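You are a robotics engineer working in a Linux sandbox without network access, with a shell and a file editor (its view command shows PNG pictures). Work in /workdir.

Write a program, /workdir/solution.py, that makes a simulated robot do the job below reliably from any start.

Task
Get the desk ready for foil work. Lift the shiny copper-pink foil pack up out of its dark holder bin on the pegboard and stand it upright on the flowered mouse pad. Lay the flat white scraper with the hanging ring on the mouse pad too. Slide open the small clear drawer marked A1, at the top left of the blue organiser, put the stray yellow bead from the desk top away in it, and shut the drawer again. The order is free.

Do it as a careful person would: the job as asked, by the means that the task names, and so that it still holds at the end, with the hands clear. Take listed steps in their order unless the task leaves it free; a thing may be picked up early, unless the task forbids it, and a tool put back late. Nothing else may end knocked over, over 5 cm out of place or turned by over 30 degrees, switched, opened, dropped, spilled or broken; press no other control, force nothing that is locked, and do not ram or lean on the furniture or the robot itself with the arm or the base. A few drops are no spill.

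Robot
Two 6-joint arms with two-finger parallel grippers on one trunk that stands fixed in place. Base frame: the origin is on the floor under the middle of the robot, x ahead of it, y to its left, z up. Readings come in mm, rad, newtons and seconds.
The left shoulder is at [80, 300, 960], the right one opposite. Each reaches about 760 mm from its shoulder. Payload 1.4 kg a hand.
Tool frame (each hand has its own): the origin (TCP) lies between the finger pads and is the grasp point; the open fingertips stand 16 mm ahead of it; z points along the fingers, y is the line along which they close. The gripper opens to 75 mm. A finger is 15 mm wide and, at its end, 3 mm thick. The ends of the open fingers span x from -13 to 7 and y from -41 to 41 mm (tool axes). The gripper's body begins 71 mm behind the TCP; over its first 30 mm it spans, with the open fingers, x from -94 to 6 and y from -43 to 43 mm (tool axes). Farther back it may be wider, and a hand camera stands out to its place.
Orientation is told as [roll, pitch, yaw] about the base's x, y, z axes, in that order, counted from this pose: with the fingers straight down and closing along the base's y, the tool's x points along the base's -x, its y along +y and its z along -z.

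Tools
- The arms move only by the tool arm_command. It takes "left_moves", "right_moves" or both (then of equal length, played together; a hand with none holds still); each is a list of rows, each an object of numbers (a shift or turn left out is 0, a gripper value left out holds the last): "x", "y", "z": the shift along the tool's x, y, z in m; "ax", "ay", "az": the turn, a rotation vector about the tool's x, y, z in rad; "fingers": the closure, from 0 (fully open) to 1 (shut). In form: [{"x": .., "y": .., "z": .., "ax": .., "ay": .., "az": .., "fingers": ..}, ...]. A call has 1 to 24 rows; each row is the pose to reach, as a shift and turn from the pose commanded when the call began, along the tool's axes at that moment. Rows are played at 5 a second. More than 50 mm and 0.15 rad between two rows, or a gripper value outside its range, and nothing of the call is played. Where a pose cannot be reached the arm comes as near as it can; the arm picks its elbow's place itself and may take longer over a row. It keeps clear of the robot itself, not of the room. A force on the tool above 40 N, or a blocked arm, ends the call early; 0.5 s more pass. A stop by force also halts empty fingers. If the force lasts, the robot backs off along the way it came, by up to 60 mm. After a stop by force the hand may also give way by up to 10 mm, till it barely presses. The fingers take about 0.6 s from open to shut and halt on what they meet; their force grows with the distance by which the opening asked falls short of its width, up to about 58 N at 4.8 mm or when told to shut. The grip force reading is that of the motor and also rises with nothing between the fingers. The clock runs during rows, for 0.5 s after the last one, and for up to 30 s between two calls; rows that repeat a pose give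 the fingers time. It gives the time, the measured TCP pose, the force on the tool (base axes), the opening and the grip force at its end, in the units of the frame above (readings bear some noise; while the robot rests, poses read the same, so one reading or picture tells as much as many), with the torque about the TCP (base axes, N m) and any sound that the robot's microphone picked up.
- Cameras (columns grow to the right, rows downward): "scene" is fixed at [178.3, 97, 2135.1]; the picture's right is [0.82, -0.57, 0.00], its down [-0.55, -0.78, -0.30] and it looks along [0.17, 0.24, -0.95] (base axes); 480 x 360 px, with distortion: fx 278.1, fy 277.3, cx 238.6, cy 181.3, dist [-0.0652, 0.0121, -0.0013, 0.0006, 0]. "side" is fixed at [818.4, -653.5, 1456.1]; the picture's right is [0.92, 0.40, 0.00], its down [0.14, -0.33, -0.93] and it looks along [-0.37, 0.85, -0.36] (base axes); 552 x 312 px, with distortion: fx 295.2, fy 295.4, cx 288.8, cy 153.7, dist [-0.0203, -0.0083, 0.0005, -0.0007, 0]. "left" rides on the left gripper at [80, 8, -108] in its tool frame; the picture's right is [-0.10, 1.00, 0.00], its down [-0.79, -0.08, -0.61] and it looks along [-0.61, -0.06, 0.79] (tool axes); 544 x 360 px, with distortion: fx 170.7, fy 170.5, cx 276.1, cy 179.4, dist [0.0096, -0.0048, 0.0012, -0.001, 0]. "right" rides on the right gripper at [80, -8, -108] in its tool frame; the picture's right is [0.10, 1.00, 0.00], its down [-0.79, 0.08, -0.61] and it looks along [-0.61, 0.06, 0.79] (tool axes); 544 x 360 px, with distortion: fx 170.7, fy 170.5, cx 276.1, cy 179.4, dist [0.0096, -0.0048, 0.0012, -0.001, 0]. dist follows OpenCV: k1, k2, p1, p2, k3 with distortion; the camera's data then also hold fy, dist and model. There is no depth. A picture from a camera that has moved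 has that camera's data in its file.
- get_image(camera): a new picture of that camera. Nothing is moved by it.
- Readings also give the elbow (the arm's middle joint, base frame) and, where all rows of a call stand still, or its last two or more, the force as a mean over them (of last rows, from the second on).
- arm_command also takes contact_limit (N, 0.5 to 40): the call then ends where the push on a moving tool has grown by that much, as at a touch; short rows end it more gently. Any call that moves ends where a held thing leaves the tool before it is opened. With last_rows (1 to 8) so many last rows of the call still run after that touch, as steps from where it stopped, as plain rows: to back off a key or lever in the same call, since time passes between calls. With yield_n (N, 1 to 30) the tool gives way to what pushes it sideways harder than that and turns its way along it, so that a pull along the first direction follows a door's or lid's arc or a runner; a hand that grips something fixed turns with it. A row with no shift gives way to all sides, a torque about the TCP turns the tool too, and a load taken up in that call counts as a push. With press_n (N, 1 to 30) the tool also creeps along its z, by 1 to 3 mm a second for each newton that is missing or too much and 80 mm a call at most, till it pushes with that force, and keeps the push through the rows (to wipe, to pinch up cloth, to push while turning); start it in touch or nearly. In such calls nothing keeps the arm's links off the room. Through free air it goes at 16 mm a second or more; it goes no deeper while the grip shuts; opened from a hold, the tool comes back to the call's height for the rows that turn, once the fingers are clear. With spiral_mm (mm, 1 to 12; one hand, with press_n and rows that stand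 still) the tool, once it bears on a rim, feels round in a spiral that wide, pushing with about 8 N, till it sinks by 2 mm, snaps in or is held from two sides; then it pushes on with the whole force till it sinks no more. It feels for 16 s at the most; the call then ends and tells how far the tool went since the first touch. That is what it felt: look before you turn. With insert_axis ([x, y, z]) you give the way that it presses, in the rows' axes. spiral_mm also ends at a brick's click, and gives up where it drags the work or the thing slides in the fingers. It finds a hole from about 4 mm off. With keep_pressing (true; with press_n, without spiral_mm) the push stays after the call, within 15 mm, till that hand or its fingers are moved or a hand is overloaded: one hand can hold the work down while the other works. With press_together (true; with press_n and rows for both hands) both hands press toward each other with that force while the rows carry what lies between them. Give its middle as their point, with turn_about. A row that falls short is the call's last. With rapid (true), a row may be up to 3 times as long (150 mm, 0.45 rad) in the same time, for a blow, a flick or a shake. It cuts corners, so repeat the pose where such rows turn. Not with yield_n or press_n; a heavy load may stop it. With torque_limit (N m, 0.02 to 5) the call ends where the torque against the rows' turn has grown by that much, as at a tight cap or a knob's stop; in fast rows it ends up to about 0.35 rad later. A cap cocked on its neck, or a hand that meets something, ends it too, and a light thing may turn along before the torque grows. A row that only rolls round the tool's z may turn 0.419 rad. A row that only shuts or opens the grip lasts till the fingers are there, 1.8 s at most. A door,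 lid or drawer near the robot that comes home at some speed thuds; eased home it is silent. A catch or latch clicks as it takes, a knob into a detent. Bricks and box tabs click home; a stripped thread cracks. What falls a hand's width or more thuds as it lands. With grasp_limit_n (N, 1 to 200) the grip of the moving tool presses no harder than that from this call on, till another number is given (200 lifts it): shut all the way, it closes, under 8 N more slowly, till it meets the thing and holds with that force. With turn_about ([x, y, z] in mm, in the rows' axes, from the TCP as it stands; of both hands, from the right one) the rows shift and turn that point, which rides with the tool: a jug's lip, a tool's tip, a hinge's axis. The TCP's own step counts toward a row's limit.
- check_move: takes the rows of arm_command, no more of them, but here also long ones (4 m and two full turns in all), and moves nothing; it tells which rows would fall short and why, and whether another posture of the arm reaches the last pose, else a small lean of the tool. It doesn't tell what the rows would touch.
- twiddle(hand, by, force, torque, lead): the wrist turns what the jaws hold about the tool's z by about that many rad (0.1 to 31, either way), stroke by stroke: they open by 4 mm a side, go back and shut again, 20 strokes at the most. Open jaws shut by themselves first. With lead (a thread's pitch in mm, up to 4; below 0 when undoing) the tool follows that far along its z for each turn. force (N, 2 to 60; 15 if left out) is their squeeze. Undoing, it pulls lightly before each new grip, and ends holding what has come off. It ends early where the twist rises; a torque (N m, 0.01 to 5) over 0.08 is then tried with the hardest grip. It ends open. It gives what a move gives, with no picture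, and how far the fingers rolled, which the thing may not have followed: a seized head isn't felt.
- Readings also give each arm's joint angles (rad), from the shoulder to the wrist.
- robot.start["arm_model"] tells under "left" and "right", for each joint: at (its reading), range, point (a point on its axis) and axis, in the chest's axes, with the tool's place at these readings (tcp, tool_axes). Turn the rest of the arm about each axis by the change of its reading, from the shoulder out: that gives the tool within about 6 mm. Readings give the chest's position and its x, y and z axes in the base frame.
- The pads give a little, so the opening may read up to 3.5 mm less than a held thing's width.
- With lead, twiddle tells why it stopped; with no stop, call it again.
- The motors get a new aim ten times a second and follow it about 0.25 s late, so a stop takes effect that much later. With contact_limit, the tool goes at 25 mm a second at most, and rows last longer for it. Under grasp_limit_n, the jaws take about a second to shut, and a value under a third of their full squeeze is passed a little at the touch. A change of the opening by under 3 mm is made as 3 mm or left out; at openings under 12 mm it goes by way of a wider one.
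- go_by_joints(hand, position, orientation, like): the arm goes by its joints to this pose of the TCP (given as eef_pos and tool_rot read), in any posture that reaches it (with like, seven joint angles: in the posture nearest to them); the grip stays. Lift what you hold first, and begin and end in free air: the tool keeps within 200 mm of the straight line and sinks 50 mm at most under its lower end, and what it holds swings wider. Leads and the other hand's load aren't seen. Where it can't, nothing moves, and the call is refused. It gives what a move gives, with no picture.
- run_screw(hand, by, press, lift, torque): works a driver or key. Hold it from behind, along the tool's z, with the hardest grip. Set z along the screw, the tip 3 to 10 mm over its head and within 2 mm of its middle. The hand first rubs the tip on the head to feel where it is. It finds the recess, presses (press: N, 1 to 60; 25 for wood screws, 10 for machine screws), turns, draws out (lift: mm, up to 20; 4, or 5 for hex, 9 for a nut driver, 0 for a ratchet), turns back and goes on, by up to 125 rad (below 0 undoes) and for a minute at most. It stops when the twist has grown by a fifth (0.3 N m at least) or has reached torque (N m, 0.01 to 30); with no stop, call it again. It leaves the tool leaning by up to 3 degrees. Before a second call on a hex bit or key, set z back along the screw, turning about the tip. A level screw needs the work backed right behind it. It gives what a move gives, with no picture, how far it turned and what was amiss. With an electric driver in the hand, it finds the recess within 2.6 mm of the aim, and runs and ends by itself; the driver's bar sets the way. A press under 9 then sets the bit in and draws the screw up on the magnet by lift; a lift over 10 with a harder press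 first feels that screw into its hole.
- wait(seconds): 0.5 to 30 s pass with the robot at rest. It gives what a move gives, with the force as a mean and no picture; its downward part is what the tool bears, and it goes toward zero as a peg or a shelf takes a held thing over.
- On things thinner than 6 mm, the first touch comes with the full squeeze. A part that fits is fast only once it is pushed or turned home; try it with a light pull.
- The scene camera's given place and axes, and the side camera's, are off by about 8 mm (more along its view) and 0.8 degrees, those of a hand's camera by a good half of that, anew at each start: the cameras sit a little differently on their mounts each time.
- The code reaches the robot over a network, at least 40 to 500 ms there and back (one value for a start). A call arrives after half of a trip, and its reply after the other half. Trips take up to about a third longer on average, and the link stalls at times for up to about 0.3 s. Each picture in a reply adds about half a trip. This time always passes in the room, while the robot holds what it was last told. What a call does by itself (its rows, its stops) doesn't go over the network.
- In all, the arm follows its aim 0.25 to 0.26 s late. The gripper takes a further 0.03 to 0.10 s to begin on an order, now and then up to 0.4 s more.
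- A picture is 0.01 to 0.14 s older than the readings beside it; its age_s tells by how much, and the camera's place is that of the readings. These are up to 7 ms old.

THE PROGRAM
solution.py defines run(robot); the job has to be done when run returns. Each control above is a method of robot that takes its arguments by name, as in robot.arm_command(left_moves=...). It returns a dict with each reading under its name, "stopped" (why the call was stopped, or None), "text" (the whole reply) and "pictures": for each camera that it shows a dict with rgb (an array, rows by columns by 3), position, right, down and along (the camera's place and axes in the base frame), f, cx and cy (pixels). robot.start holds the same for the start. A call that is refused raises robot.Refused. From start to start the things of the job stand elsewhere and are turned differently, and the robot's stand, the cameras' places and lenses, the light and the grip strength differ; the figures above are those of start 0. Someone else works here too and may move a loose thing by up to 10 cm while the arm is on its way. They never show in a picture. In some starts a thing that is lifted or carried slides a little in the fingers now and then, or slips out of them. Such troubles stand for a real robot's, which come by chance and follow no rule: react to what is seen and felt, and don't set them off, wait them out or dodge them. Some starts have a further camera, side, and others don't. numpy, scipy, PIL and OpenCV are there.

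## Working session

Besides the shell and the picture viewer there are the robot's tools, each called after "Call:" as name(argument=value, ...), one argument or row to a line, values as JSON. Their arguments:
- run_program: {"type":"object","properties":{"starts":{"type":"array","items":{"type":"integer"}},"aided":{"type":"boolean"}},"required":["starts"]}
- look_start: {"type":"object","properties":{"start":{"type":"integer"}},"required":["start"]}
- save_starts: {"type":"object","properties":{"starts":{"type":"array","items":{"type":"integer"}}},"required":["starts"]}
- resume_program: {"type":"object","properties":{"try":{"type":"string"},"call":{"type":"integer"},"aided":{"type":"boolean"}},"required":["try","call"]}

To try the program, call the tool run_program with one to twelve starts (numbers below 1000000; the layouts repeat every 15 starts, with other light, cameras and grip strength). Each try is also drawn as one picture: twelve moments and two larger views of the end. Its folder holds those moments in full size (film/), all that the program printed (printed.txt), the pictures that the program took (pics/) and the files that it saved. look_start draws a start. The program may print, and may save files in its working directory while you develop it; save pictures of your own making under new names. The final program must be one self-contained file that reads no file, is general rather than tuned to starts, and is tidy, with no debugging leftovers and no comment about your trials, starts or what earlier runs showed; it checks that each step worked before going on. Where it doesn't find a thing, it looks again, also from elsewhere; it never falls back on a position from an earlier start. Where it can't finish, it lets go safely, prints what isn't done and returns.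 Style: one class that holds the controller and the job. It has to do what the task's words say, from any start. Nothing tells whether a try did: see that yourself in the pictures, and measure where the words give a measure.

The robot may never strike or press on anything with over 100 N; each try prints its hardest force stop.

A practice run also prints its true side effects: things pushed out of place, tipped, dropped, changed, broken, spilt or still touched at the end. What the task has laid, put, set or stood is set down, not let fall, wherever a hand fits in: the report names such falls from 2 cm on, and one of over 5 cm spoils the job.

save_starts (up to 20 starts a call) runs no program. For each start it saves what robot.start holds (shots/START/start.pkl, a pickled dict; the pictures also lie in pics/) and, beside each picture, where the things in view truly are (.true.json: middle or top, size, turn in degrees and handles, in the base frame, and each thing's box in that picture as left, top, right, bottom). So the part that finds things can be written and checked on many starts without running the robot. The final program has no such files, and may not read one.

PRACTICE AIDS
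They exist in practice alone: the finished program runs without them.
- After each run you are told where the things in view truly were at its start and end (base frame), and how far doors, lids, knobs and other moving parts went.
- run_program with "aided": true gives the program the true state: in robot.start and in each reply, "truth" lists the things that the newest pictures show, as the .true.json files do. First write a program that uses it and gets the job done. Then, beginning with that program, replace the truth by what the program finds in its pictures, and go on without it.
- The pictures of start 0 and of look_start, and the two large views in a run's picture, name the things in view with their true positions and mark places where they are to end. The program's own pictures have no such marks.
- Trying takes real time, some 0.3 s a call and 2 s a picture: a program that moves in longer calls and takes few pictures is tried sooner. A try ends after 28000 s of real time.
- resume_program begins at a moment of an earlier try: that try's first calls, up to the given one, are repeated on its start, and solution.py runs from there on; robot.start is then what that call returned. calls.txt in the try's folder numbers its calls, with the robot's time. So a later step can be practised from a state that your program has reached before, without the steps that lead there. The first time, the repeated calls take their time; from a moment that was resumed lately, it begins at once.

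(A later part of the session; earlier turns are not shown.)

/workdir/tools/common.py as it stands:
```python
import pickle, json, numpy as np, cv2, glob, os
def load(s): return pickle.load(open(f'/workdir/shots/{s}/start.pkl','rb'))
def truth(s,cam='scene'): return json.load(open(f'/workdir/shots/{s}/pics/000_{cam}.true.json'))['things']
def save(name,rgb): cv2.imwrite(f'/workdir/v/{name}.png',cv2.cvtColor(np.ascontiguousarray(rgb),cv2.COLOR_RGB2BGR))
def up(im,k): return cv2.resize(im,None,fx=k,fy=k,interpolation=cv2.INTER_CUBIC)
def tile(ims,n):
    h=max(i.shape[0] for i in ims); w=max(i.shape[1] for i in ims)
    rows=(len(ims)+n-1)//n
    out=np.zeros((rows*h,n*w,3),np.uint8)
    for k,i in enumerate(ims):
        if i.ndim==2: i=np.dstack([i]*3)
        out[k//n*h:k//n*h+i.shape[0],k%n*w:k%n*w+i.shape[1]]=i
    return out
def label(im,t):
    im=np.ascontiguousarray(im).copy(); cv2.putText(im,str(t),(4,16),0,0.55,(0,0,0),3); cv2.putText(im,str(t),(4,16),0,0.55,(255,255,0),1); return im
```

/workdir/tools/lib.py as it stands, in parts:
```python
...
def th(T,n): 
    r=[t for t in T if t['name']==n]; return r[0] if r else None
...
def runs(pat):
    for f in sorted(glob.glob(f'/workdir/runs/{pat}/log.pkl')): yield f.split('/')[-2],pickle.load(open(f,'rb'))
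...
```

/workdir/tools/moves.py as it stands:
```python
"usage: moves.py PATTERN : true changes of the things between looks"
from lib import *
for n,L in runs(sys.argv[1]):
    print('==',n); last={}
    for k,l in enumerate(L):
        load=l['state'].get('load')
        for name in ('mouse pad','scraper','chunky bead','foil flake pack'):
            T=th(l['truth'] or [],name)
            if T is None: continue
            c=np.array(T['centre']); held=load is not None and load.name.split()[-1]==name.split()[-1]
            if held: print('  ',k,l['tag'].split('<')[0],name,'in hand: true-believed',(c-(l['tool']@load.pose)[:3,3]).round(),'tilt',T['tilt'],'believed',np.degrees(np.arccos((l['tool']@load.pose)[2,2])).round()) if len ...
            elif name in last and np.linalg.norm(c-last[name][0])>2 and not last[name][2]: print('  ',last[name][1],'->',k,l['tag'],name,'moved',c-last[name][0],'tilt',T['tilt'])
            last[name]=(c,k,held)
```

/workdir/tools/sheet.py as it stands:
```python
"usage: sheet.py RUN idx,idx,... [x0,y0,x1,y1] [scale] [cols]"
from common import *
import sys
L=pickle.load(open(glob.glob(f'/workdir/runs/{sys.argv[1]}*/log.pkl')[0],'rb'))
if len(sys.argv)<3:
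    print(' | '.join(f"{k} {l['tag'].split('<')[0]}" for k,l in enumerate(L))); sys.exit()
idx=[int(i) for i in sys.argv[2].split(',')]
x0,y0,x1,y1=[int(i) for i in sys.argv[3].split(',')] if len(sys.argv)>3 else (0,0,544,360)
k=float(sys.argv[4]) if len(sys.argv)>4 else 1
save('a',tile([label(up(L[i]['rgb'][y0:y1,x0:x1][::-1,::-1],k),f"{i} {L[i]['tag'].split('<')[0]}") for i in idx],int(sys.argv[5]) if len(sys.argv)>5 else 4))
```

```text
truly, parts that move: bead organiser drawer slides from 0 (shut) to 101 (open) mm: 0 at the start, 0 to 86.6 on the way, 0 at the end; two-way radio volume knob turns from 0 (shut) to 120 (open) degrees: 0 at the start, 0 to 0 on the way, 0 at the end; two-way radio talk button slides from 0 (shut) to 3 (open) mm: -0 at the start, -0 to -0 on the way, -0 at the end; two-way radio volume knob turns from 0 (shut) to 120 (open) degrees: 0 at the start, 0 to 0 on the way, 0 at the end; two-way radio volume knob turns from 0 (shut) to 120 (open) degrees: 0 at the start, 0 to 0 on the way, 0 at the end; two-way radio volume knob turns from 0 (shut) to 120 (open) degrees: 0 at the start, 0 to 0 on the way, 0 at the end; two-way radio volume knob turns from 0 (shut) to 120 (open) degrees: 0 at the start, 0 to 0 on the way, 0 at the end

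start 110: the program ran to its end; ended at 310 s after 228 calls; force stops 0; side effects: none; picture: runs/014_start110/film.png
truly, at the start (base frame, mm): foil flake pack middle [462.0, 658.0, 1244.0], turned -45.0 degrees; mouse pad middle [608.0, -133.0, 736.0], turned 124.0 degrees; scraper middle [503.0, 220.0, 739.0], turned -45.0 degrees; bead organiser drawer middle [731.0, 283.0, 907.0], slid to 0.0 (shut 0.0, open 101.0); chunky bead middle [461.0, 52.0, 743.0], turned -146.0 degrees; bead organiser top row first drawer top [732.0, 284.0, 897.0], turned -61.0 degrees; two-way radio volume knob middle [585.0, 499.0, 883.0], turned to 0.0 degrees (shut 0.0, open 120.0); two-way radio middle [625.0, 453.0, 872.0], turned -49.0 degrees; two-way radio middle [577.0, 509.0, 872.0], turned -49.0 degrees; two-way radio talk button middle [558.0, 530.0, 837.0], slid to -0.0 (shut 0.0, open 3.0); two-way radio volume knob middle [536.0, 556.0, 883.0], turned to 0.0 degrees (shut 0.0, open 120.0); two-way radio middle [675.0, 396.0, 872.0], turned -49.0 degrees; radio charger middle [601.0, 481.0, 757.0], turned -49.0 degrees; two-way radio middle [528.0, 565.0, 872.0], turned -49.0 degrees; two-way radio talk button middle [509.0, 586.0, 837.0], slid to -0.0 (shut 0.0, open 3.0); hand cream tube middle [695.0, 260.0, 1000.0], turned -61.0 degrees
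truly, at the end (base frame, mm): foil flake pack middle [633.0, -211.0, 803.0], turned -132.0 degrees; mouse pad middle [608.0, -133.0, 736.0], turned 124.0 degrees; scraper middle [553.0, -130.0, 742.0], turned -146.0 degrees; bead organiser drawer middle [731.0, 283.0, 907.0], slid to 0.0 (shut 0.0, open 101.0); bead organiser top row first drawer top [732.0, 284.0, 897.0], turned -61.0 degrees; hand gel bottle middle [764.0, 132.0, 1003.0], turned -45.0 degrees; spray glue can middle [757.0, -325.0, 870.0], turned -45.0 degrees; hand cream tube middle [695.0, 260.0, 1000.0], turned -61.0 degrees; bead tube middle [786.0, 146.0, 857.0], turned 29.0 degrees; bead tube middle [749.0, 213.0, 857.0], turned 30.0 degrees; bead organiser drawer middle [805.0, 149.0, 907.0], slid to 0.0 (shut 0.0, open 101.0); card reader middle [847.0, -8.0, 961.0], turned -61.0 degrees; bead organiser drawer middle [768.0, 216.0, 907.0], slid to 0.0 (shut 0.0, open 101.0); bead tube middle [786.0, 146.0, 808.0], turned 27.0 degrees; bead organiser drawer middle [805.0, 149.0, 858.0], slid to 0.0 (shut 0.0, open 101.0); bead tube middle [749.0, 213.0, 808.0], turned 28.0 degrees
truly, parts that move: bead organiser drawer slides from 0 (shut) to 101 (open) mm: 0 at the start, 0 to 88.8 on the way, 0 at the end; two-way radio volume knob turns from 0 (shut) to 120 (open) degrees: 0 at the start, 0 to 0 on the way, 0 at the end; two-way radio talk button slides from 0 (shut) to 3 (open) mm: -0 at the start, -0 to -0 on the way, -0 at the end; two-way radio volume knob turns from 0 (shut) to 120 (open) degrees: 0 at the start, 0 to 0 on the way, 0 at the end; vinyl plotter go button slides from 0 (shut) to 3 (open) mm: -0 at the start, -0 to -0 on the way, -0 at the end; two-way radio volume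 knob turns from 0 (shut) to 120 (open) degrees: 0 at the start, 0 to 0 on the way, 0 at the end; vinyl plotter load button slides from 0 (shut) to 3 (open) mm: -0 at the start, -0 to -0 on the way, -0 at the end; two-way radio volume knob turns from 0 (shut) to 120 (open) degrees: 0 at the start, 0 to 0 on the way, 0 at the end

start 111: the program ran to its end; ended at 279 s after 255 calls; force stops 0; side effects: none; picture: runs/014_start111/film.png
truly, at the start (base frame, mm): foil flake pack middle [426.0, 694.0, 1244.0], turned -45.0 degrees; mouse pad middle [574.0, -34.0, 736.0], turned 131.0 degrees; scraper middle [468.0, 256.0, 739.0], turned -45.0 degrees; bead organiser drawer middle [696.0, 318.0, 907.0], slid to 0.0 (shut 0.0, open 101.0); chunky bead middle [360.0, 67.0, 743.0], turned 78.0 degrees; two-way radio volume knob middle [598.0, 478.0, 883.0], turned to 0.0 degrees (shut 0.0, open 120.0); two-way radio middle [590.0, 488.0, 872.0], turned -49.0 degrees; two-way radio volume knob middle [550.0, 534.0, 883.0], turned to 0.0 degrees (shut 0.0, open 120.0); two-way radio middle [639.0, 432.0, 872.0], turned -49.0 degrees; hand cream tube middle [660.0, 295.0, 1000.0], turned -61.0 degrees; two-way radio middle [541.0, 544.0, 872.0], turned -49.0 degrees; two-way radio talk button middle [523.0, 565.0, 837.0], slid to -0.0 (shut 0.0, open 3.0); bead organiser drawer middle [696.0, 318.0, 858.0], slid to 0.0 (shut 0.0, open 101.0); radio charger middle [566.0, 516.0, 757.0], turned -49.0 degrees; bead organiser drawer middle [696.0, 318.0, 809.0], slid to 0.0 (shut 0.0, open 101.0); two-way radio volume knob middle [501.0, 591.0, 883.0], turned to 0.0 degrees (shut 0.0, open 120.0)
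truly, at the end (base frame, mm): foil flake pack middle [597.0, -71.0, 803.0], turned -84.0 degrees; mouse pad middle [575.0, -35.0, 736.0], turned 131.0 degrees; scraper middle [515.0, -39.0, 742.0], turned -139.0 degrees; bead organiser drawer middle [696.0, 318.0, 907.0], slid to 0.0 (shut 0.0, open 101.0); chunky bead middle [689.0, 320.0, 907.0], turned 144.0 degrees; hand gel bottle middle [728.0, 168.0, 1003.0], turned -45.0 degrees; bead tube middle [751.0, 181.0, 907.0], turned 30.0 degrees; card reader middle [812.0, 27.0, 961.0], turned -61.0 degrees; bead tube middle [750.0, 182.0, 857.0], turned 29.0 degrees; spray glue can middle [721.0, -290.0, 870.0], turned -45.0 degrees; bead organiser drawer middle [770.0, 185.0, 907.0], slid to 0.0 (shut 0.0, open 101.0); hand cream tube middle [660.0, 295.0, 1000.0], turned -61.0 degrees; bead organiser drawer middle [807.0, 118.0, 907.0], slid to 0.0 (shut 0.0, open 101.0); bead tube middle [713.0, 249.0, 857.0], turned 30.0 degrees; bead organiser drawer middle [770.0, 185.0, 858.0], slid to 0.0 (shut 0.0, open 101.0); bead organiser drawer middle [733.0, 252.0, 907.0], slid to 0.0 (shut 0.0, open 101.0)
truly, parts that move: bead organiser drawer slides from 0 (shut) to 101 (open) mm: 0 at the start, 0 to 87.2 on the way, 0 at the end; two-way radio volume knob turns from 0 (shut) to 120 (open) degrees: 0 at the start, 0 to 0 on the way, 0 at the end; two-way radio volume knob turns from 0 (shut) to 120 (open) degrees: 0 at the start, 0 to 0 on the way, 0 at the end; two-way radio talk button slides from 0 (shut) to 3 (open) mm: -0 at the start, -0 to -0 on the way, -0 at the end; two-way radio volume knob turns from 0 (shut) to 120 (open) degrees: 0 at the start, 0 to 0 on the way, 0 at the end; vinyl plotter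 go button slides from 0 (shut) to 3 (open) mm: -0 at the start, -0 to -0 on the way, -0 at the end; two-way radio volume knob turns from 0 (shut) to 120 (open) degrees: 0 at the start, 0 to 0 on the way, 0 at the end; two-way radio volume knob turns from 0 (shut) to 120 (open) degrees: 0 at the start, 0 to 0 on the way, 0 at the end
stand_pack: the foil pack didn't come to rest at the expected height
stand_pack: the foil pack didn't come to rest at the expected height
```

```bash
cd /workdir; grep -n -A14 "hover" runs/014_start104/trace.txt | sed -n 1,42p | cut -c1-260; echo; grep -E "FEEL|TROUBLE" runs/014_start111/trace.txt | cut -c1-420; cd tools; python moves.py '014*'
```

```text
40:#51 t52 hover:1085<pick:1098 at [273.6  71.8 900.3] [-47.  11.] lag [ 3.7 -2.7  1.9] F [0.4, 0.2, 0.4] w 75.0 0.0  
41:#54 t53 hover:1087<pick:1098 at [289.4  50.6 800.7] [-47.  15.] lag [ 0.  -0.9  5. ] F [0.4, 0.5, 1.7] w 75.0 0.1  
42:#55 LOOK 14 hover:1088<pick:1098
43-#58 t54 pick:1100<put_bead_in_drawer:1201 at [289.9  49.9 776. ] [-47.  15.] lag [ 0.3 -1.3  4.4] F [0.1, -0.4, 0.8] w 46.9 0.1  
44-#59 t55 pick:1101<put_bead_in_drawer:1201 settle 1 err [ 1. -1.  1.] lead [-1.3  2.1 -4.5] F [0.0, 0.1, 2.7] w 46.9
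45-#69 t67 pick:1102<put_bead_in_drawer:1201 FEEL True err [ 0.5 -0.6  1.6] lead [ -2.5   2.7 -12. ] F [-2.1, 1.5, 10.4] gap/lead 20.0/3 17.2/4 14.6/4 11.9/4 7.8/3 5.2/4 3.2/5 1.8/6 1.7/9 1.6/12
46-#70 LOOK 15 pick:1104<put_bead_in_drawer:1201
47-#70 t67 pick:1108<put_bead_in_drawer:1201 settle 0 err [ 0.8 -1.9 -0.7] lead [ -2.2   2.5 -12.3] F [-2.1, 1.5, 10.4] w 46.9
48-#71 t73 grip:1115<pick:1109 at [289.4  49.5 747.3] [-48.  15.] lag [ 1.9 -3.8 12.1] F [-2.8, 0.1, 10.0] w 35.0 21.1  
49-TROUBLE RuntimeError: the fingers missed the bead
50-#72 t74 retreat:901<retreat:1426 at [285.3  45.8 748. ] [-48.  15.] lag [-2.2 -7.5 12.8] F [-3.8, 0.4, 11.3] w 48.6 0.0  
51-#73 t77 retreat:903<retreat:1426 at [275.   59.  790.9] [-48.  14.] lag [-2.2  2.9 -5.2] F [-0.2, 0.4, -2.2] w 49.0 0.2  
52-#75 t81 inspect_drawer:1131<inspect_drawer:1424 at [597.7 255.9 973.5] [28. 39.] lag [ 1.6 -3.1 -5.8] F [7.8, -0.8, 1.9] w 49.0 0.0  
53-#76 LOOK 16 inspect_drawer:1132<inspect_drawer:1424
54-   DRAWER 84.25 mark 1.0 q 0.86
55-#78 t84 search:1026<search_desk:1034 at [305.5 236.7 970.4] [-15.  20.] lag [4.  1.3 0.3] F [1.7, -0.2, 1.4] w 49.0 0.0  
56-#79 LOOK 17 search:1027<search_desk:1034
57:#80 t86 hover:1085<pick:1098 at [304.1 236.9 969.9] [-15.  20.] lag [ 2.6  1.5 -0.1] F [3.6, -0.4, 1.6] w 75.0 0.1  
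58:#83 t88 hover:1087<pick:1098 at [285.6  57.8 797.2] [-47.  15.] lag [-1.7  3.6  0. ] F [-1.0, 2.3, 1.4] w 75.0 0.0  
59:#84 LOOK 18 hover:1088<pick:1098
60-#87 t89 pick:1100<put_bead_in_drawer:1201 at [289.8  50.9 775.8] [-47.  15.] lag [ 1.2 -0.8  2.5] F [0.4, 0.1, 1.7] w 46.9 0.1  
61-#87 t89 pick:1101<put_bead_in_drawer:1201 settle 0 err [ 1.2 -0.8  2.5] lead [-1.2  0.8 -2.5] F [0.4, 0.1, 1.7] w 46.9
62-#98 t102 pick:1102<put_bead_in_drawer:1201 FEEL True err [0.2 0.6 0.3] lead [ -2.3   0.3 -12.1] F [-1.6, 3.0, 9.4] gap/lead 23.5/4 19.4/4 16.3/4 12.5/3 10.2/4 7.5/4 4.3/4 0.8/4 0.5/6 0.4/9 0.3/12
63-#99 LOOK 19 pick:1104<put_bead_in_drawer:1201
64-#99 t102 pick:1108<put_bead_in_drawer:1201 settle 0 err [-0.1 -0.5 -1.1] lead [ -1.8   0.2 -12. ] F [-1.6, 3.0, 9.4] w 46.9
65-#100 t108 grip:1115<pick:1109 at [288.4  51.7 747.4] [-48.  15.] lag [ 1.9 -0.9 11.9] F [-3.2, 1.2, 9.8] w 36.7 24.7  
66-TROUBLE RuntimeError: the fingers missed the bead
67-#101 t110 retreat:901<retreat:1426 at [284.1  48.1 748.1] [-48.  15.] lag [-2.3 -4.5 12.6] F [-4.1, 1.6, 11.4] w 50.5 0.0  
68-#102 t112 retreat:903<retreat:1426 at [274.3  58.8 791.8] [-48.  14.] lag [-1.7  0.6 -4.5] F [1.8, -2.5, -2.5] w 50.7 0.1  
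69-#104 t116 inspect_drawer:1131<inspect_drawer:1424 at [595.5 257.1 971.4] [28. 39.] lag [-0.5 -2.9 -8.6] F [2.0, 0.1, 1.3] w 50.7 0.0  
70-#105 LOOK 20 inspect_drawer:1132<inspect_drawer:1424
71-   DRAWER 84.25 mark 1.0 q 0.86
72-#107 t119 search:1026<search_desk:1034 at [304.9 236.6 972.2] [-15.  21.] lag [3.4 1.2 1.7] F [1.9, -0.1, 1.9] w 50.7 0.1  
73-#108 LOOK 21 search:1027<search_desk:1034
74:#109 t121 hover:1085<pick:1098 at [304.1 237.  972.2] [-15.  21.] lag [2.6 1.5 1.8] F [0.5, -0.1, 0.6] w 74.6 0.0  
75:#112 t124 hover:1087<pick:1098 at [285.4  58.7 798.1] [-47.  15.] lag [-1.7  3.2  0.5] F [-2.1, 3.2, 0.7] w 74.6 0.1  
76:#113 LOOK 22 hover:1088<pick:1098
77-#116 t125 pick:1100<put_bead_in_drawer:1201 at [287.7  54.4 775.1] [-47.  15.] lag [-0.6  2.4  1.6] F [-1.6, 2.3, 0.6] w 46.8 0.1  
78-#116 t125 pick:1101<put_bead_in_drawer:1201 settle 0 err [-0.6  2.4  1.6] lead [ 0.6 -2.4 -1.6] F [-1.6, 2.3, 0.6] w 46.8
79-#127 t137 pick:1102<put_bead_in_drawer:1201 FEEL True err [-0.5 -0.1 -0.1] lead [ -1.1   0.4 -11. ] F [-1.3, 2.6, 9.7] gap/lead 22.5/2 19.1/3 16.3/3 13.5/4 10.6/4 7.2/3 5.1/4 2.1/4 0.1/5 0.1/8 -0.1/11
80-#128 LOOK 23 pick:1104<put_bead_in_drawer:1201
81-#128 t137 pick:1108<put_bead_in_drawer:1201 settle 0 err [-0.6  0.1 -0.9] lead [ -0.8   0.1 -11.1] F [-1.3, 2.6, 9.7] w 46.8

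#69 t68 pick:1102<put_bead_in_drawer:1201 FEEL True err [ 0.1 -0.7  0.4] lead [ -1.5   0.5 -11.9] F [-2.2, 2.2, 7.3] gap/lead 20.6/5 17.2/5 12.9/3 9.5/3 7.6/4 4.0/4 1.6/4 0.8/6 0.6/9 0.4/12
#120 t120 shut_drawer:1174 FEEL False err [ 1.3  2.2 -0.4] lead [ 8.9  5.2 -4.3] F [-12.8, -1.3, 2.5] gap/lead 82.9/6 73.6/6 65.2/6 56.2/6 47.7/7 39.2/7 30.1/7 21.3/7 14.2/6 10.2/6 7.2/6 6.7/7 3.4/5 2.7/6 1.5/7 -0.4/6 -0.6/7 -2.0/8 -2.1/9 -2.2/10
#151 t152 pick:1102<lay_scraper:1250 FEEL True err [ 0.9  0.4 -1.3] lead [ -3.9   0.2 -13.8] F [-3.9, -0.2, 9.2] gap/lead 19.5/4 15.1/3 12.4/3 10.3/4 8.2/5 6.1/6 2.6/6 -0.6/6 -1.1/8 -1.0/11 -1.3/14
#174 t178 set_down:1266<lay_scraper:1257 FEEL True err [ 1.5 -1.4  3.6] lead [ -4.7   2.6 -19.8] F [-4.3, 3.5, 5.3] gap/lead 22.0/5 17.9/4 15.9/5 13.6/6 12.0/7 9.1/7 7.8/9 6.5/11 4.6/12 4.1/14 3.5/17 3.6/20
#217 t237 set_down:1266<stand_pack:1336 FEEL False err [ 4.8 -0.2 18.5] lead [ -3.8  -2.1 -24.5] F [-3.4, 3.6, 4.0] gap/lead 24.8/1 24.2/3 19.9/2 19.5/5 19.4/8 19.5/11 19.2/13 19.1/16 18.9/19 18.8/22 18.5/25
TROUBLE RuntimeError: the foil pack didn't come to rest at the expected height
#232 t253 set_down:1266<stand_pack:1336 FEEL False err [ 3.7 -0.1 18.3] lead [ -4.1  -0.8 -26.8] F [-5.0, 5.8, 4.1] gap/lead 24.8/6 21.4/6 20.5/8 19.7/10 19.5/13 19.4/16 18.6/18 18.7/21 18.3/24 18.3/27
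TROUBLE RuntimeError: the foil pack didn't come to rest at the expected height
#248 t270 set_down:1266<stand_pack:1336 FEEL True err [ 4.8  0.5 18. ] lead [ -4.7  -3.  -26. ] F [-4.4, 5.3, 4.7] gap/lead 25.4/3 23.3/4 20.3/4 20.0/7 19.9/10 19.6/13 19.3/15 18.9/18 18.6/21 18.3/23 18.0/26
== 014_start100
   20 -> 21 inspect_drawer:1132<inspect_drawer:1424 chunky bead moved [76. 42.  0.] tilt 0
   32 -> 33 stand_pack:1340 foil flake pack moved [ 128. -738. -441.] tilt 0
== 014_start101
   20 -> 21 inspect_drawer:1132<inspect_drawer:1424 chunky bead moved [75. 42.  0.] tilt 0
   32 -> 33 stand_pack:1340 foil flake pack moved [ 109. -789. -441.] tilt 0
== 014_start102
   20 -> 21 inspect_drawer:1132<inspect_drawer:1424 chunky bead moved [77. 43.  0.] tilt 0
   32 -> 33 stand_pack:1340 foil flake pack moved [  96. -621. -441.] tilt 0
== 014_start103
   20 -> 21 inspect_drawer:1132<inspect_drawer:1424 chunky bead moved [77. 42.  0.] tilt 0
   32 -> 33 stand_pack:1340 foil flake pack moved [ 153. -638. -441.] tilt 0
== 014_start104
== 014_start105
   20 -> 21 inspect_drawer:1132<inspect_drawer:1424 chunky bead moved [75. 42.  0.] tilt 0
   32 -> 33 stand_pack:1340 foil flake pack moved [ 126. -689. -441.] tilt 0
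== 014_start106
   20 -> 21 inspect_drawer:1132<inspect_drawer:1424 chunky bead moved [77. 43.  0.] tilt 0
   32 -> 33 stand_pack:1340 foil flake pack moved [ 105. -785. -441.] tilt 0
== 014_start107
   22 -> 23 inspect_drawer:1132<inspect_drawer:1424 chunky bead moved [77. 43.  0.] tilt 0
   34 -> 35 stand_pack:1340 foil flake pack moved [ 131. -661. -441.] tilt 0
== 014_start108
   20 -> 21 inspect_drawer:1132<inspect_drawer:1424 chunky bead moved [75. 41.  0.] tilt 0
   23 -> 24 hover:1088<pick:1098 scraper moved [-57.  72.   0.] tilt 90
   33 -> 34 stand_pack:1340 foil flake pack moved [  25. -721. -441.] tilt 0
== 014_start109
   18 -> 21 inspect_drawer:1132<inspect_drawer:1424 chunky bead moved [76. 42.  0.] tilt 0
   32 -> 33 stand_pack:1340 foil flake pack moved [  41. -721. -441.] tilt 0
== 014_start110
   20 -> 21 inspect_drawer:1132<inspect_drawer:1424 chunky bead moved [78. 43.  0.] tilt 0
   32 -> 33 stand_pack:1340 foil flake pack moved [ 171. -869. -441.] tilt 0
== 014_start111
   20 -> 21 inspect_drawer:1132<inspect_drawer:1424 chunky bead moved [76. 42.  0.] tilt 0
   32 -> 33 stand_pack:1340 foil flake pack moved [ 171. -765. -441.] tilt 0
```

```bash
cd /workdir; grep -E "take_shelved|stand_pack" runs/014_start111/trace.txt | cut -c1-220 | head -32; grep -h "FEEL.*stand_pack" runs/01[124]*/trace.txt | cut -c1-110; grep -h "grip:" runs/014*/trace.txt | cut -c1-150 | awk '{print $3,$(NF-2),$(NF-1),$NF}' | sort | tr '\n' ';'; cd tools; python sheet.py 014_start104 14,15,18,19 120,30,424,250 2 2
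```

```text
#184 t188 stand_pack:1330 at [438.3  13.8 900. ] [-37.  24.] lag [ 0.6  1.4 -3. ] F [4.8, -2.5, 1.2] w 74.9 0.0  
#186 t194 search:1026<stand_pack:1331 at [ 231.5  420.5 1209.3] [40. 85.] lag [-0.3 -0.   0.3] F [0.2, -0.9, 3.2] w 74.9 0.1  
#187 LOOK 29 search:1027<stand_pack:1331
#188 t197 take_shelved_pack:1296<stand_pack:1333 at [ 329.5  599.2 1296.1] [44. 85.] lag [ 0.5  0.7 -0.1] F [-0.7, -2.9, -4.1] w 74.9 0.0  
#189 LOOK 30 take_shelved_pack:1297<stand_pack:1333
#190 t198 take_shelved_pack:1296<stand_pack:1333 at [ 353.4  624.7 1287.4] [44. 84.] lag [-1.8  0.1 -4.6] F [-2.6, -0.9, -3.4] w 74.9 0.0  
#191 LOOK 31 take_shelved_pack:1297<stand_pack:1333
#192 t200 take_shelved_pack:1296<stand_pack:1333 at [ 386.5  654.1 1289.5] [44. 85.] lag [-2.7 -0.8 -2.7] F [-3.4, -1.6, -3.5] w 74.9 0.0  
#193 LOOK 32 take_shelved_pack:1297<stand_pack:1333
#194 t201 take_shelved_pack:1303<stand_pack:1333 at [ 392.5  659.2 1294.3] [44. 80.] lag [-1.8 -0.5  1.9] F [-2.9, -2.2, -5.5] w 74.9 0.0  
#196 t203 take_shelved_pack:1304<stand_pack:1333 settle 2 err [-0.1 -0.2  1.5] lead [ 2.9  1.7 -5.3] F [-1.3, 0.5, 2.1] w 74.9
#197 t205 take_shelved_pack:1305<stand_pack:1333 at [ 419.6  683.9 1289.2] [44. 80.] lag [-0.6  0.3  2. ] F [2.3, 2.5, 3.5] w 74.9 0.0  
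#198 t206 take_shelved_pack:1306<stand_pack:1333 settle 1 err [-0.7 -1.6  0.1] lead [ 0.6  0.6 -2.8] F [-5.8, -5.1, -9.3] w 74.9
#199 t208 grip:1115<take_shelved_pack:1307 at [ 422.6  685.8 1292. ] [44. 80.] lag [-0.3 -0.7  2.2] F [-2.4, -2.7, -0.3] w 58.7 8.3  
#200 t213 take_shelved_pack:1308<stand_pack:1333 at [ 401.9  665.3 1349.6] [44. 93.] lag [  5.3   4.  -11.3] F [3.0, 0.6, -0.8] w 58.7 8.7  
#201 t214 take_shelved_pack:1309<stand_pack:1333 settle 1 err [ 0.7  0.4 -2.8] lead [-5.  -3.5 11.3] F [-2.0, -2.1, -5.6] w 58.7
#202 t217 take_shelved_pack:1310<stand_pack:1333 at [ 335.9  602.9 1372.1] [44. 87.] lag [ 1.2  0.9 -1.8] F [-0.4, -1.9, -6.8] w 58.7 8.0  
#203 t219 stand_pack:1335 at [ 349.   377.3 1199. ] [15. 79.] lag [-0.5 -0.4 -0. ] F [0.0, 2.0, 2.1] w 58.7 8.7  
#205 t224 set_down:1263<stand_pack:1336 at [596.9 -73.5 903.2] [ 5. 80.] lag [-1.3  2.9  4.1] F [-5.2, 6.1, 0.3] w 58.3 8.4  
#206 t226 set_down:1264<stand_pack:1336 at [596.7 -73.5 879.2] [ 5. 79.] lag [-1.4  2.9  2.2] F [-3.7, 4.2, 0.9] w 58.3 7.9  
#206 t226 set_down:1265<stand_pack:1336 settle 0 err [-1.4  2.9  2.2] lead [ 1.4 -2.9 -2.2] F [-3.7, 4.2, 0.9] w 58.3
#217 t237 set_down:1266<stand_pack:1336 FEEL False err [ 4.8 -0.2 18.5] lead [ -3.8  -2.1 -24.5] F [-3.4, 3.6, 4.0] gap/lead 24.8/1 24.2/3 19.9/2 19.5/5 19.4/8 19.5/11 19.2/13 19.1/16 18.9/19 18.8/22 18.5/25
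#220 t241 set_down:1263<stand_pack:1336 at [599.5 -75.  895. ] [ 5. 79.] lag [ 1.4  1.4 -4. ] F [3.3, -4.4, -1.0] w 58.3 7.5  
#221 t242 set_down:1264<stand_pack:1336 at [598.6 -76.2 885.2] [ 5. 80.] lag [0.4 0.2 8.2] F [2.1, -0.1, 2.0] w 58.3 8.4  
#222 t243 set_down:1265<stand_pack:1336 settle 1 err [ 0.2  0.6 -1.5] lead [-0.5 -0.8 -5. ] F [-3.4, 2.9, 1.8] w 58.3
#232 t253 set_down:1266<stand_pack:1336 FEEL False err [ 3.7 -0.1 18.3] lead [ -4.1  -0.8 -26.8] F [-5.0, 5.8, 4.1] gap/lead 24.8/6 21.4/6 20.5/8 19.7/10 19.5/13 19.4/16 18.6/18 18.7/21 18.3/24 18.3/27
#235 t256 set_down:1263<stand_pack:1336 at [597.2 -73.9 895.5] [ 6. 79.] lag [-0.9  2.5 -3.5] F [1.3, -1.5, -1.7] w 58.3 8.0  
#236 t258 set_down:1264<stand_pack:1336 at [598.2 -74.  880.8] [ 6. 80.] lag [-0.   2.4  3.8] F [-2.0, 2.8, 2.0] w 58.3 8.3  
#237 t259 set_down:1265<stand_pack:1336 settle 1 err [-1.1  1.9 -2.7] lead [ 1.1 -3.8 -0.3] F [-0.8, -0.9, 0.2] w 58.3
#248 t270 set_down:1266<stand_pack:1336 FEEL True err [ 4.8  0.5 18. ] lead [ -4.7  -3.  -26. ] F [-4.4, 5.3, 4.7] gap/lead 25.4/3 23.3/4 20.3/4 20.0/7 19.9/10 19.6/13 19.3/15 18.9/18 18.6/21 18.3/23 18.0/26
#249 t271 set_down:1267<stand_pack:1336 at [602.9 -76.  867.6] [ 7. 82.] lag [ 4.7  2.9 19.5] F [-3.4, 3.4, 2.8] w 58.3 7.9  
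#251 t276 stand_pack:1338 at [514.8 -85.5 912.3] [ 6. 81.] lag [ 2.3  1.2 -6.1] F [3.2, -2.6, -2.5] w 74.5 0.0  
grip:1115<pick:1109 w 18.9 20.9;grip:1115<pick:1109 w 18.9 24.2;grip:1115<pick:1109 w 19.0 21.2;grip:1115<pick:1109 w 19.0 21.6;grip:1115<pick:1109 w 19.0 22.3;grip:1115<pick:1109 w 19.0 23.7;grip:1115<pick:1109 w 19.1 20.6;grip:1115<pick:1109 w 19.1 21.4;grip:1115<pick:1109 w 19.1 22.7;grip:1115<pick:1109 w 19.2 22.8;grip:1115<pick:1109 w 19.3 24.1;grip:1115<pick:1109 w 19.5 25.1;grip:1115<pick:1109 w 19.6 23.2;grip:1115<pick:1109 w 19.6 26.8;grip:1115<pick:1109 w 19.7 21.6;grip:1115<pick:1109 w 19.7 21.8;grip:1115<pick:1109 w 19.7 22.5;grip:1115<pick:1109 w 19.7 23.5;grip:1115<pick:1109 w 19.8 23.0;grip:1115<pick:1109 w 20.0 23.0;grip:1115<pick:1109 w 20.0 23.5;grip:1115<pick:1109 w 20.0 25.9;grip:1115<pick:1109 w 35.0 21.1;grip:1115<pick:1109 w 35.7 20.6;grip:1115<pick:1109 w 36.7 24.7;grip:1115<pick:1109 w 37.6 23.7;grip:1115<take_shelved_pack:1307 w 58.6 8.8;grip:1115<take_shelved_pack:1307 w 58.7 8.3;grip:1115<take_shelved_pack:1307 w 58.8 7.7;grip:1115<take_shelved_pack:1307 w 58.8 7.8;grip:1115<take_shelved_pack:1307 w 58.8 9.4;grip:1115<take_shelved_pack:1307 w 58.8 9.7;grip:1115<take_shelved_pack:1307 w 58.9 9.1;grip:1115<take_shelved_pack:1307 w 59.2 10.2;grip:1115<take_shelved_pack:1307 w 59.2 8.8;grip:1115<take_shelved_pack:1307 w 61.6 7.1;grip:1115<take_shelved_pack:1307 w 62.6 8.7;
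```

View /workdir/v/a.png

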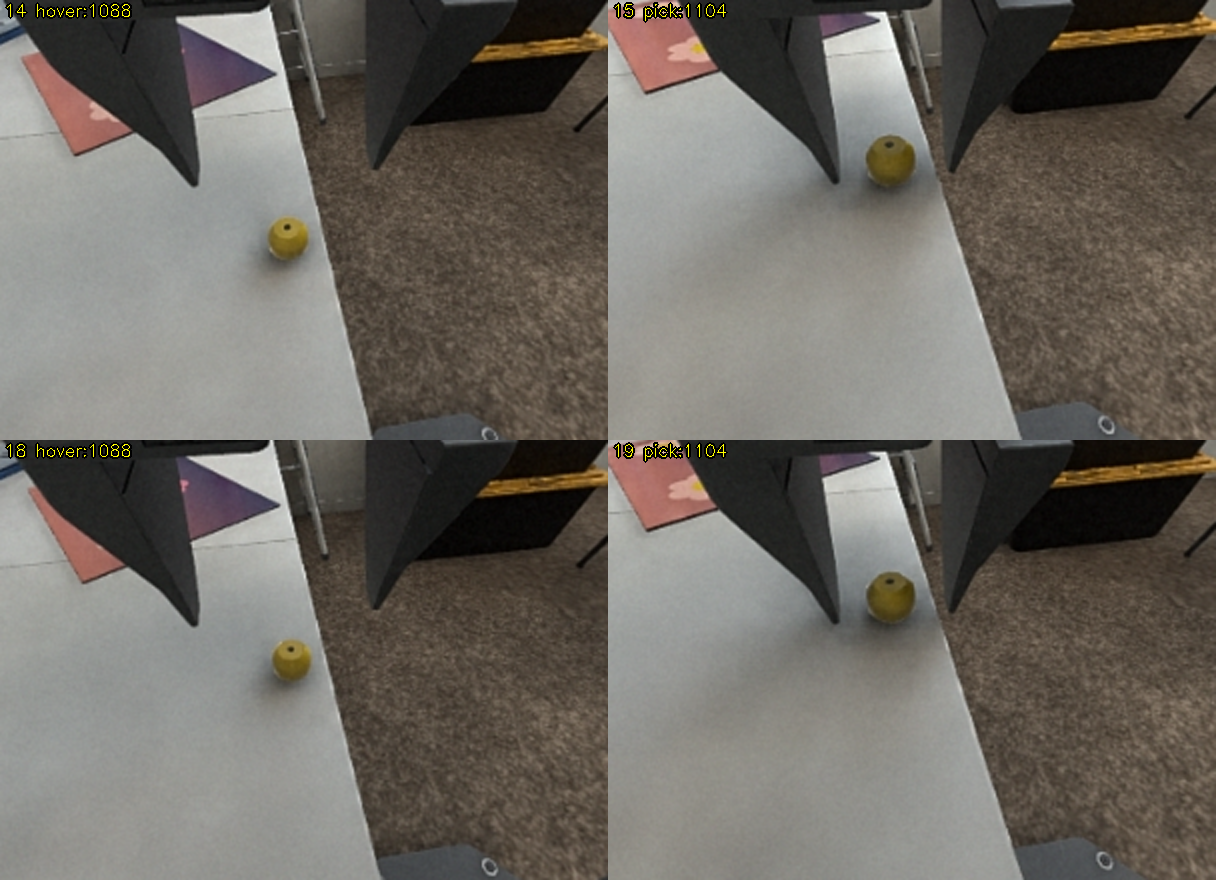

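```bash
cd /workdir; for d in runs/01[124]_*; do echo -n "$(basename $d) "; grep -h "stand_pack.*FEEL" $d/trace.txt | tail -1| sed 's/.*FEEL//' | cut -c1-260; echo -n "      grips: "; grep -h "grip:" $d/trace.txt | awk '{printf "%s/%s ", $(NF-1),$NF}'; grep -h "lay_scraper.*FEEL" $d/trace.txt | grep set_down | sed 's/.*FEEL//' | cut -c1-32; done 2>/dev/null | cut -c1-230; cd tools; python - <<'E'
from lib import *
for n,L in runs('014_start111'):
    print(th(L[-1]['truth'],'scraper')); print(th(L[-1]['truth'],'foil flake pack'))
E
```

```text
011_start1  True err [ 3.  -2.9  3.3] lead [ -0.5   0.8 -10.8] F [-2.8, 2.1, 3.0] gap/lead 22.9/-2 21.2/-1 18.2/-1 14.5/-2 10.5/-3 7.7/-3 5.1/-2 3.6/-1 3.8/2 3.5/5 3.4/8 3.3/11
      grips: 19.7/22.4 19.1/22.3 58.9/9.2  True err [-0.2  0.7 -0.4] lead 
011_start5  True err [ 2.  -1.6  3.9] lead [ -2.1  -1.7 -11.1] F [-5.1, 3.5, 2.7] gap/lead 23.8/1 18.6/-1 19.7/3 20.5/7 11.9/1 11.2/3 5.1/0 4.0/2 4.7/6 4.2/8 3.9/11
      grips: 19.9/23.0 19.3/22.9 58.8/9.1  True err [ 1.3 -1.3  4.7] lead 
012_start11  True err [ 0.7 -2.4  4. ] lead [ -2.5   0.9 -12.6] F [0.6, 0.2, 2.6] gap/lead 21.3/-0 18.5/0 15.8/0 16.8/4 12.0/3 13.5/7 9.6/6 5.5/5 4.4/7 4.4/10 4.0/13
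      grips: 20.0/21.8 19.2/23.0 58.6/8.9  True err [ 3.  -2.2  6.8] lead 
012_start12  True err [ 2.6 -1.7  1.3] lead [ -2.9  -0.9 -11.1] F [-2.8, 2.1, 3.5] gap/lead 21.6/-1 17.9/-2 15.6/-1 11.7/-2 10.6/-0 7.9/-0 6.0/1 3.2/1 1.7/3 1.7/5 1.2/8 1.3/11
      grips: 20.2/21.3 19.4/25.9 58.7/7.7  True err [ 1.6 -1.5  1.3] lead 
012_start2  True err [ 2.1  1.  -1.1] lead [ -0.2  -2.1 -11.2] F [-5.1, 3.8, 3.7] gap/lead 25.2/4 23.8/6 20.9/6 15.7/4 11.8/3 7.5/2 4.4/2 1.4/2 0.3/4 -0.3/6 -0.7/9 -1.1/11
      grips: 19.6/21.0 19.2/24.3 58.8/8.8  True err [ 0.5 -1.3  2.6] lead 
012_start4       grips: 012_start6  True err [ 2.2 -2.2  2.1] lead [ -1.1   0.6 -12.5] F [-3.0, 2.1, 3.7] gap/lead 21.9/-1 19.0/-1 17.3/1 13.3/-0 11.4/1 8.6/1 5.2/1 5.1/3 2.8/4 2.4/7 2.3/10 2.1/12
      grips: 20.0/21.4 19.0/22.4 58.8/8.4  True err [ 2.6 -2.6  5.3] lead 
012_start7  True err [ 2.8 -2.2  3.3] lead [ -2.2   0.5 -11.1] F [-1.2, 1.3, 3.3] gap/lead 21.1/-4 18.8/-3 16.1/-3 16.9/1 12.2/-1 11.6/2 8.3/1 5.3/1 3.6/2 3.3/5 3.2/8 3.3/11
      grips: 20.1/21.2 19.0/21.2 58.8/7.9  True err [ 0.3 -0.9  5.5] lead 
012_start8       grips: 012_start9  True err [ 0.5 -1.4  2.9] lead [-0.6  0.7 -9.1] F [-2.3, 3.3, 2.3] gap/lead 25.1/4 20.6/3 16.6/2 14.8/3 11.3/3 9.4/4 4.0/1 2.7/3 3.0/6 2.9/9
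      grips: 19.6/26.7 19.0/26.9 59.1/8.2  True err [ 1.7 -1.3  5.5] lead 
014_start100  True err [ 2.5 -1.5  9.5] lead [ -2.8   0.4 -12.2] F [-2.4, 2.4, 3.9] gap/lead 26.3/2 23.8/3 19.9/2 16.2/1 13.3/1 12.3/3 11.2/5 10.1/7 9.9/10 9.5/12
      grips: 19.7/22.5 19.0/23.7 59.2/10.2  True err [ 3.3 -1.3  6. ] lead 
014_start101  True err [ 1.7 -2.5  5. ] lead [ -3.8   1.3 -12.4] F [-2.2, 0.1, 1.7] gap/lead 24.4/2 23.3/4 20.4/4 18.2/5 15.3/5 11.1/4 7.5/3 5.5/4 5.5/7 5.1/10 5.0/12
      grips: 20.0/23.5 19.2/22.8 61.6/7.1  True err [ 2.2 -0.7  2.4] lead 
014_start102  True err [ 2.  -1.4  3.4] lead [-0.2  0.2 -9.5] F [-2.4, 1.0, 5.5] gap/lead 23.3/-3 21.8/-2 19.4/-1 16.4/-1 14.6/-0 11.9/0 7.1/-2 4.3/-1 4.0/1 3.8/4 3.9/7 3.4/10
      grips: 20.0/25.9 19.3/24.1 62.6/8.7  True err [ 2.1 -2.7  3.4] lead 
014_start103  True err [ 2.   0.3 -1.7] lead [ -1.2  -2.6 -12.6] F [-1.8, 2.1, 4.3] gap/lead 25.9/4 23.3/5 20.0/4 19.1/6 14.8/5 12.3/6 7.5/4 5.4/5 2.0/4 -0.4/5 -1.1/7 -1.5/10 -1.7/13
      grips: 19.6/26.8 19.1/21.4 59.2/8.8  True err [ 1.4 -0.9  4. ] lead 
014_start104       grips: 35.0/21.1 36.7/24.7 35.7/20.6 37.6/23.7 014_start105  True err [ 3.2 -2.2  2.2] lead [ -2.8  -1.5 -10.7] F [-2.8, 3.4, 3.7] gap/lead 23.7/-1 20.3/-1 16.6/-2 12.5/-3 9.5/-3 7.3/-2 6.2/-0 2.9/-1 2.9/2 2.5/5
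      grips: 19.7/21.6 19.0/21.6 58.8/9.4  True err [ 2.4 -3.1  0.9] lead 
014_start106  True err [ 2.8 -1.6  4.1] lead [ -2.2  -0.8 -10.6] F [-2.6, 2.4, 3.6] gap/lead 25.9/-0 24.0/1 21.5/1 19.3/2 15.3/1 11.0/-0 8.7/0 4.7/-1 4.5/2 4.4/5 4.3/8 4.1/11
      grips: 19.7/21.8 19.0/21.2 58.9/9.1  True err [ 2.3 -0.9  1.9] lead 
014_start107  True err [2.1 0.5 2.7] lead [ -1.2  -1.  -11.5] F [-5.0, 5.0, 6.1] gap/lead 24.7/3 22.6/4 19.2/4 16.2/4 13.1/4 11.3/5 7.4/4 3.7/3 3.4/6 3.0/9 2.7/11
      grips: 19.5/25.1 18.9/20.9 58.8/7.8  True err [ 1.2 -1.4  1.9] lead 
014_start108  True err [ 1.9 -2.5  0.6] lead [-1.5  0.8 -9.7] F [-2.4, 2.4, 3.0] gap/lead 24.7/1 22.9/2 19.5/2 17.6/3 14.3/3 10.1/1 8.7/3 4.1/1 1.1/1 0.9/4 0.5/7 0.6/10
      grips: 19.7/23.5 19.0/22.3 58.8/9.7  True err [ 1.9 -1.8  0.3] lead 
014_start109  True err [-0.3 -2.7  3.8] lead [ -1.7   2.9 -13.5] F [-1.7, 0.8, 4.4] gap/lead 28.5/5 24.7/5 21.2/4 19.0/5 16.3/5 13.2/5 10.0/5 6.8/5 4.8/6 4.3/8 4.1/11 3.8/14
      grips: 19.6/23.2 18.9/24.2 58.8/7.7  True err [-0.4  0.4  0.9] lead 
014_start110  True err [ 2.1 -1.9 11.1] lead [ -2.7   0.5 -10.7] F [4.1, -3.0, 0.0] gap/lead 26.2/2 14.6/-7 18.3/-0 19.0/3 16.4/4 11.8/2 10.7/4 10.9/7 11.1/11
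      grips: 20.0/23.0 19.1/22.7 58.6/8.8  True err [ 2.7 -2.8  6.2] lead 
014_start111  True err [ 4.8  0.5 18. ] lead [ -4.7  -3.  -26. ] F [-4.4, 5.3, 4.7] gap/lead 25.4/3 23.3/4 20.3/4 20.0/7 19.9/10 19.6/13 19.3/15 18.9/18 18.6/21 18.3/23 18.0/26
      grips: 19.8/23.0 19.1/20.6 58.7/8.3  True err [ 1.5 -1.4  3.6] lead 
{'name': 'scraper', 'centre': [515.0, -39.0, 742.0], 'size': [32.0, 8.0, 117.0], 'yaw': -139.0, 'tilt': 90, 'foot_top_z': [738.0, 746.0]}
{'name': 'foil flake pack', 'centre': [597.0, -71.0, 803.0], 'size': [60.0, 25.0, 130.0], 'yaw': -84.0, 'tilt': 0, 'foot_top_z': [738.0, 868.0]}
```

```bash
cd /workdir; for d in runs/01[124]_*; do grep -h "grip:.*take_shelved" $d/trace.txt | sed 's/.* at //; s/lag.*//' ; done | tr '\n' ';'; cd tools; cat > j2.py <<'E'
from lib import *
ims=[]
for n,L in runs('013*'):
    ks=[k for k,l in enumerate(L) if l['state'].get('load')]
    ims.append(label(L[ks[-1]]['rgb'][::-1,::-1],f'{n} {ks[-1]}'))
for n,L in runs('014_start1[01][01]'):
    ims.append(label(L[-2]['rgb'][::-1,::-1],f'{n}'))
for n,L in runs('014_start11[01]'):
    ims.append(label(L[-1]['rgb'][::-1,::-1],f'{n}'))
save('a',tile(ims,3))
E
python j2.py
```

```text
[ 401.   725.6 1289.3] [45. 82.] ;[ 456.1  653.1 1290.1] [45. 80.] ;[ 357.   616.5 1289.5] [44. 72.] ;[ 467.5  656.7 1285.8] [45. 80.] ;[ 395.8  655.7 1289.6] [44. 76.] ;[ 426.3  689.5 1293.3] [44. 80.] ;[ 353.3  682.8 1293.8] [45. 76.] ;[ 356.7  618.4 1290.1] [45. 72.] ;[ 429.2  620.9 1293.4] [44. 76.] ;[ 358.5  616.4 1289. ] [35. 74.] ;[ 464.7  655.7 1292. ] [30. 82.] ;[ 398.6  622.8 1288.7] [43. 74.] ;[ 383.2  648.7 1295.1] [45. 76.] ;[ 401.9  722.  1292.9] [45. 82.] ;[ 394.   655.8 1293.2] [44. 76.] ;[ 400.3  584.2 1285.9] [45. 72.] ;[ 392.5  646.7 1285. ] [42. 74.] ;[ 457.7  655.4 1290.5] [45.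 80.] ;[ 422.6  685.8 1292. ] [44. 80.] ;
```

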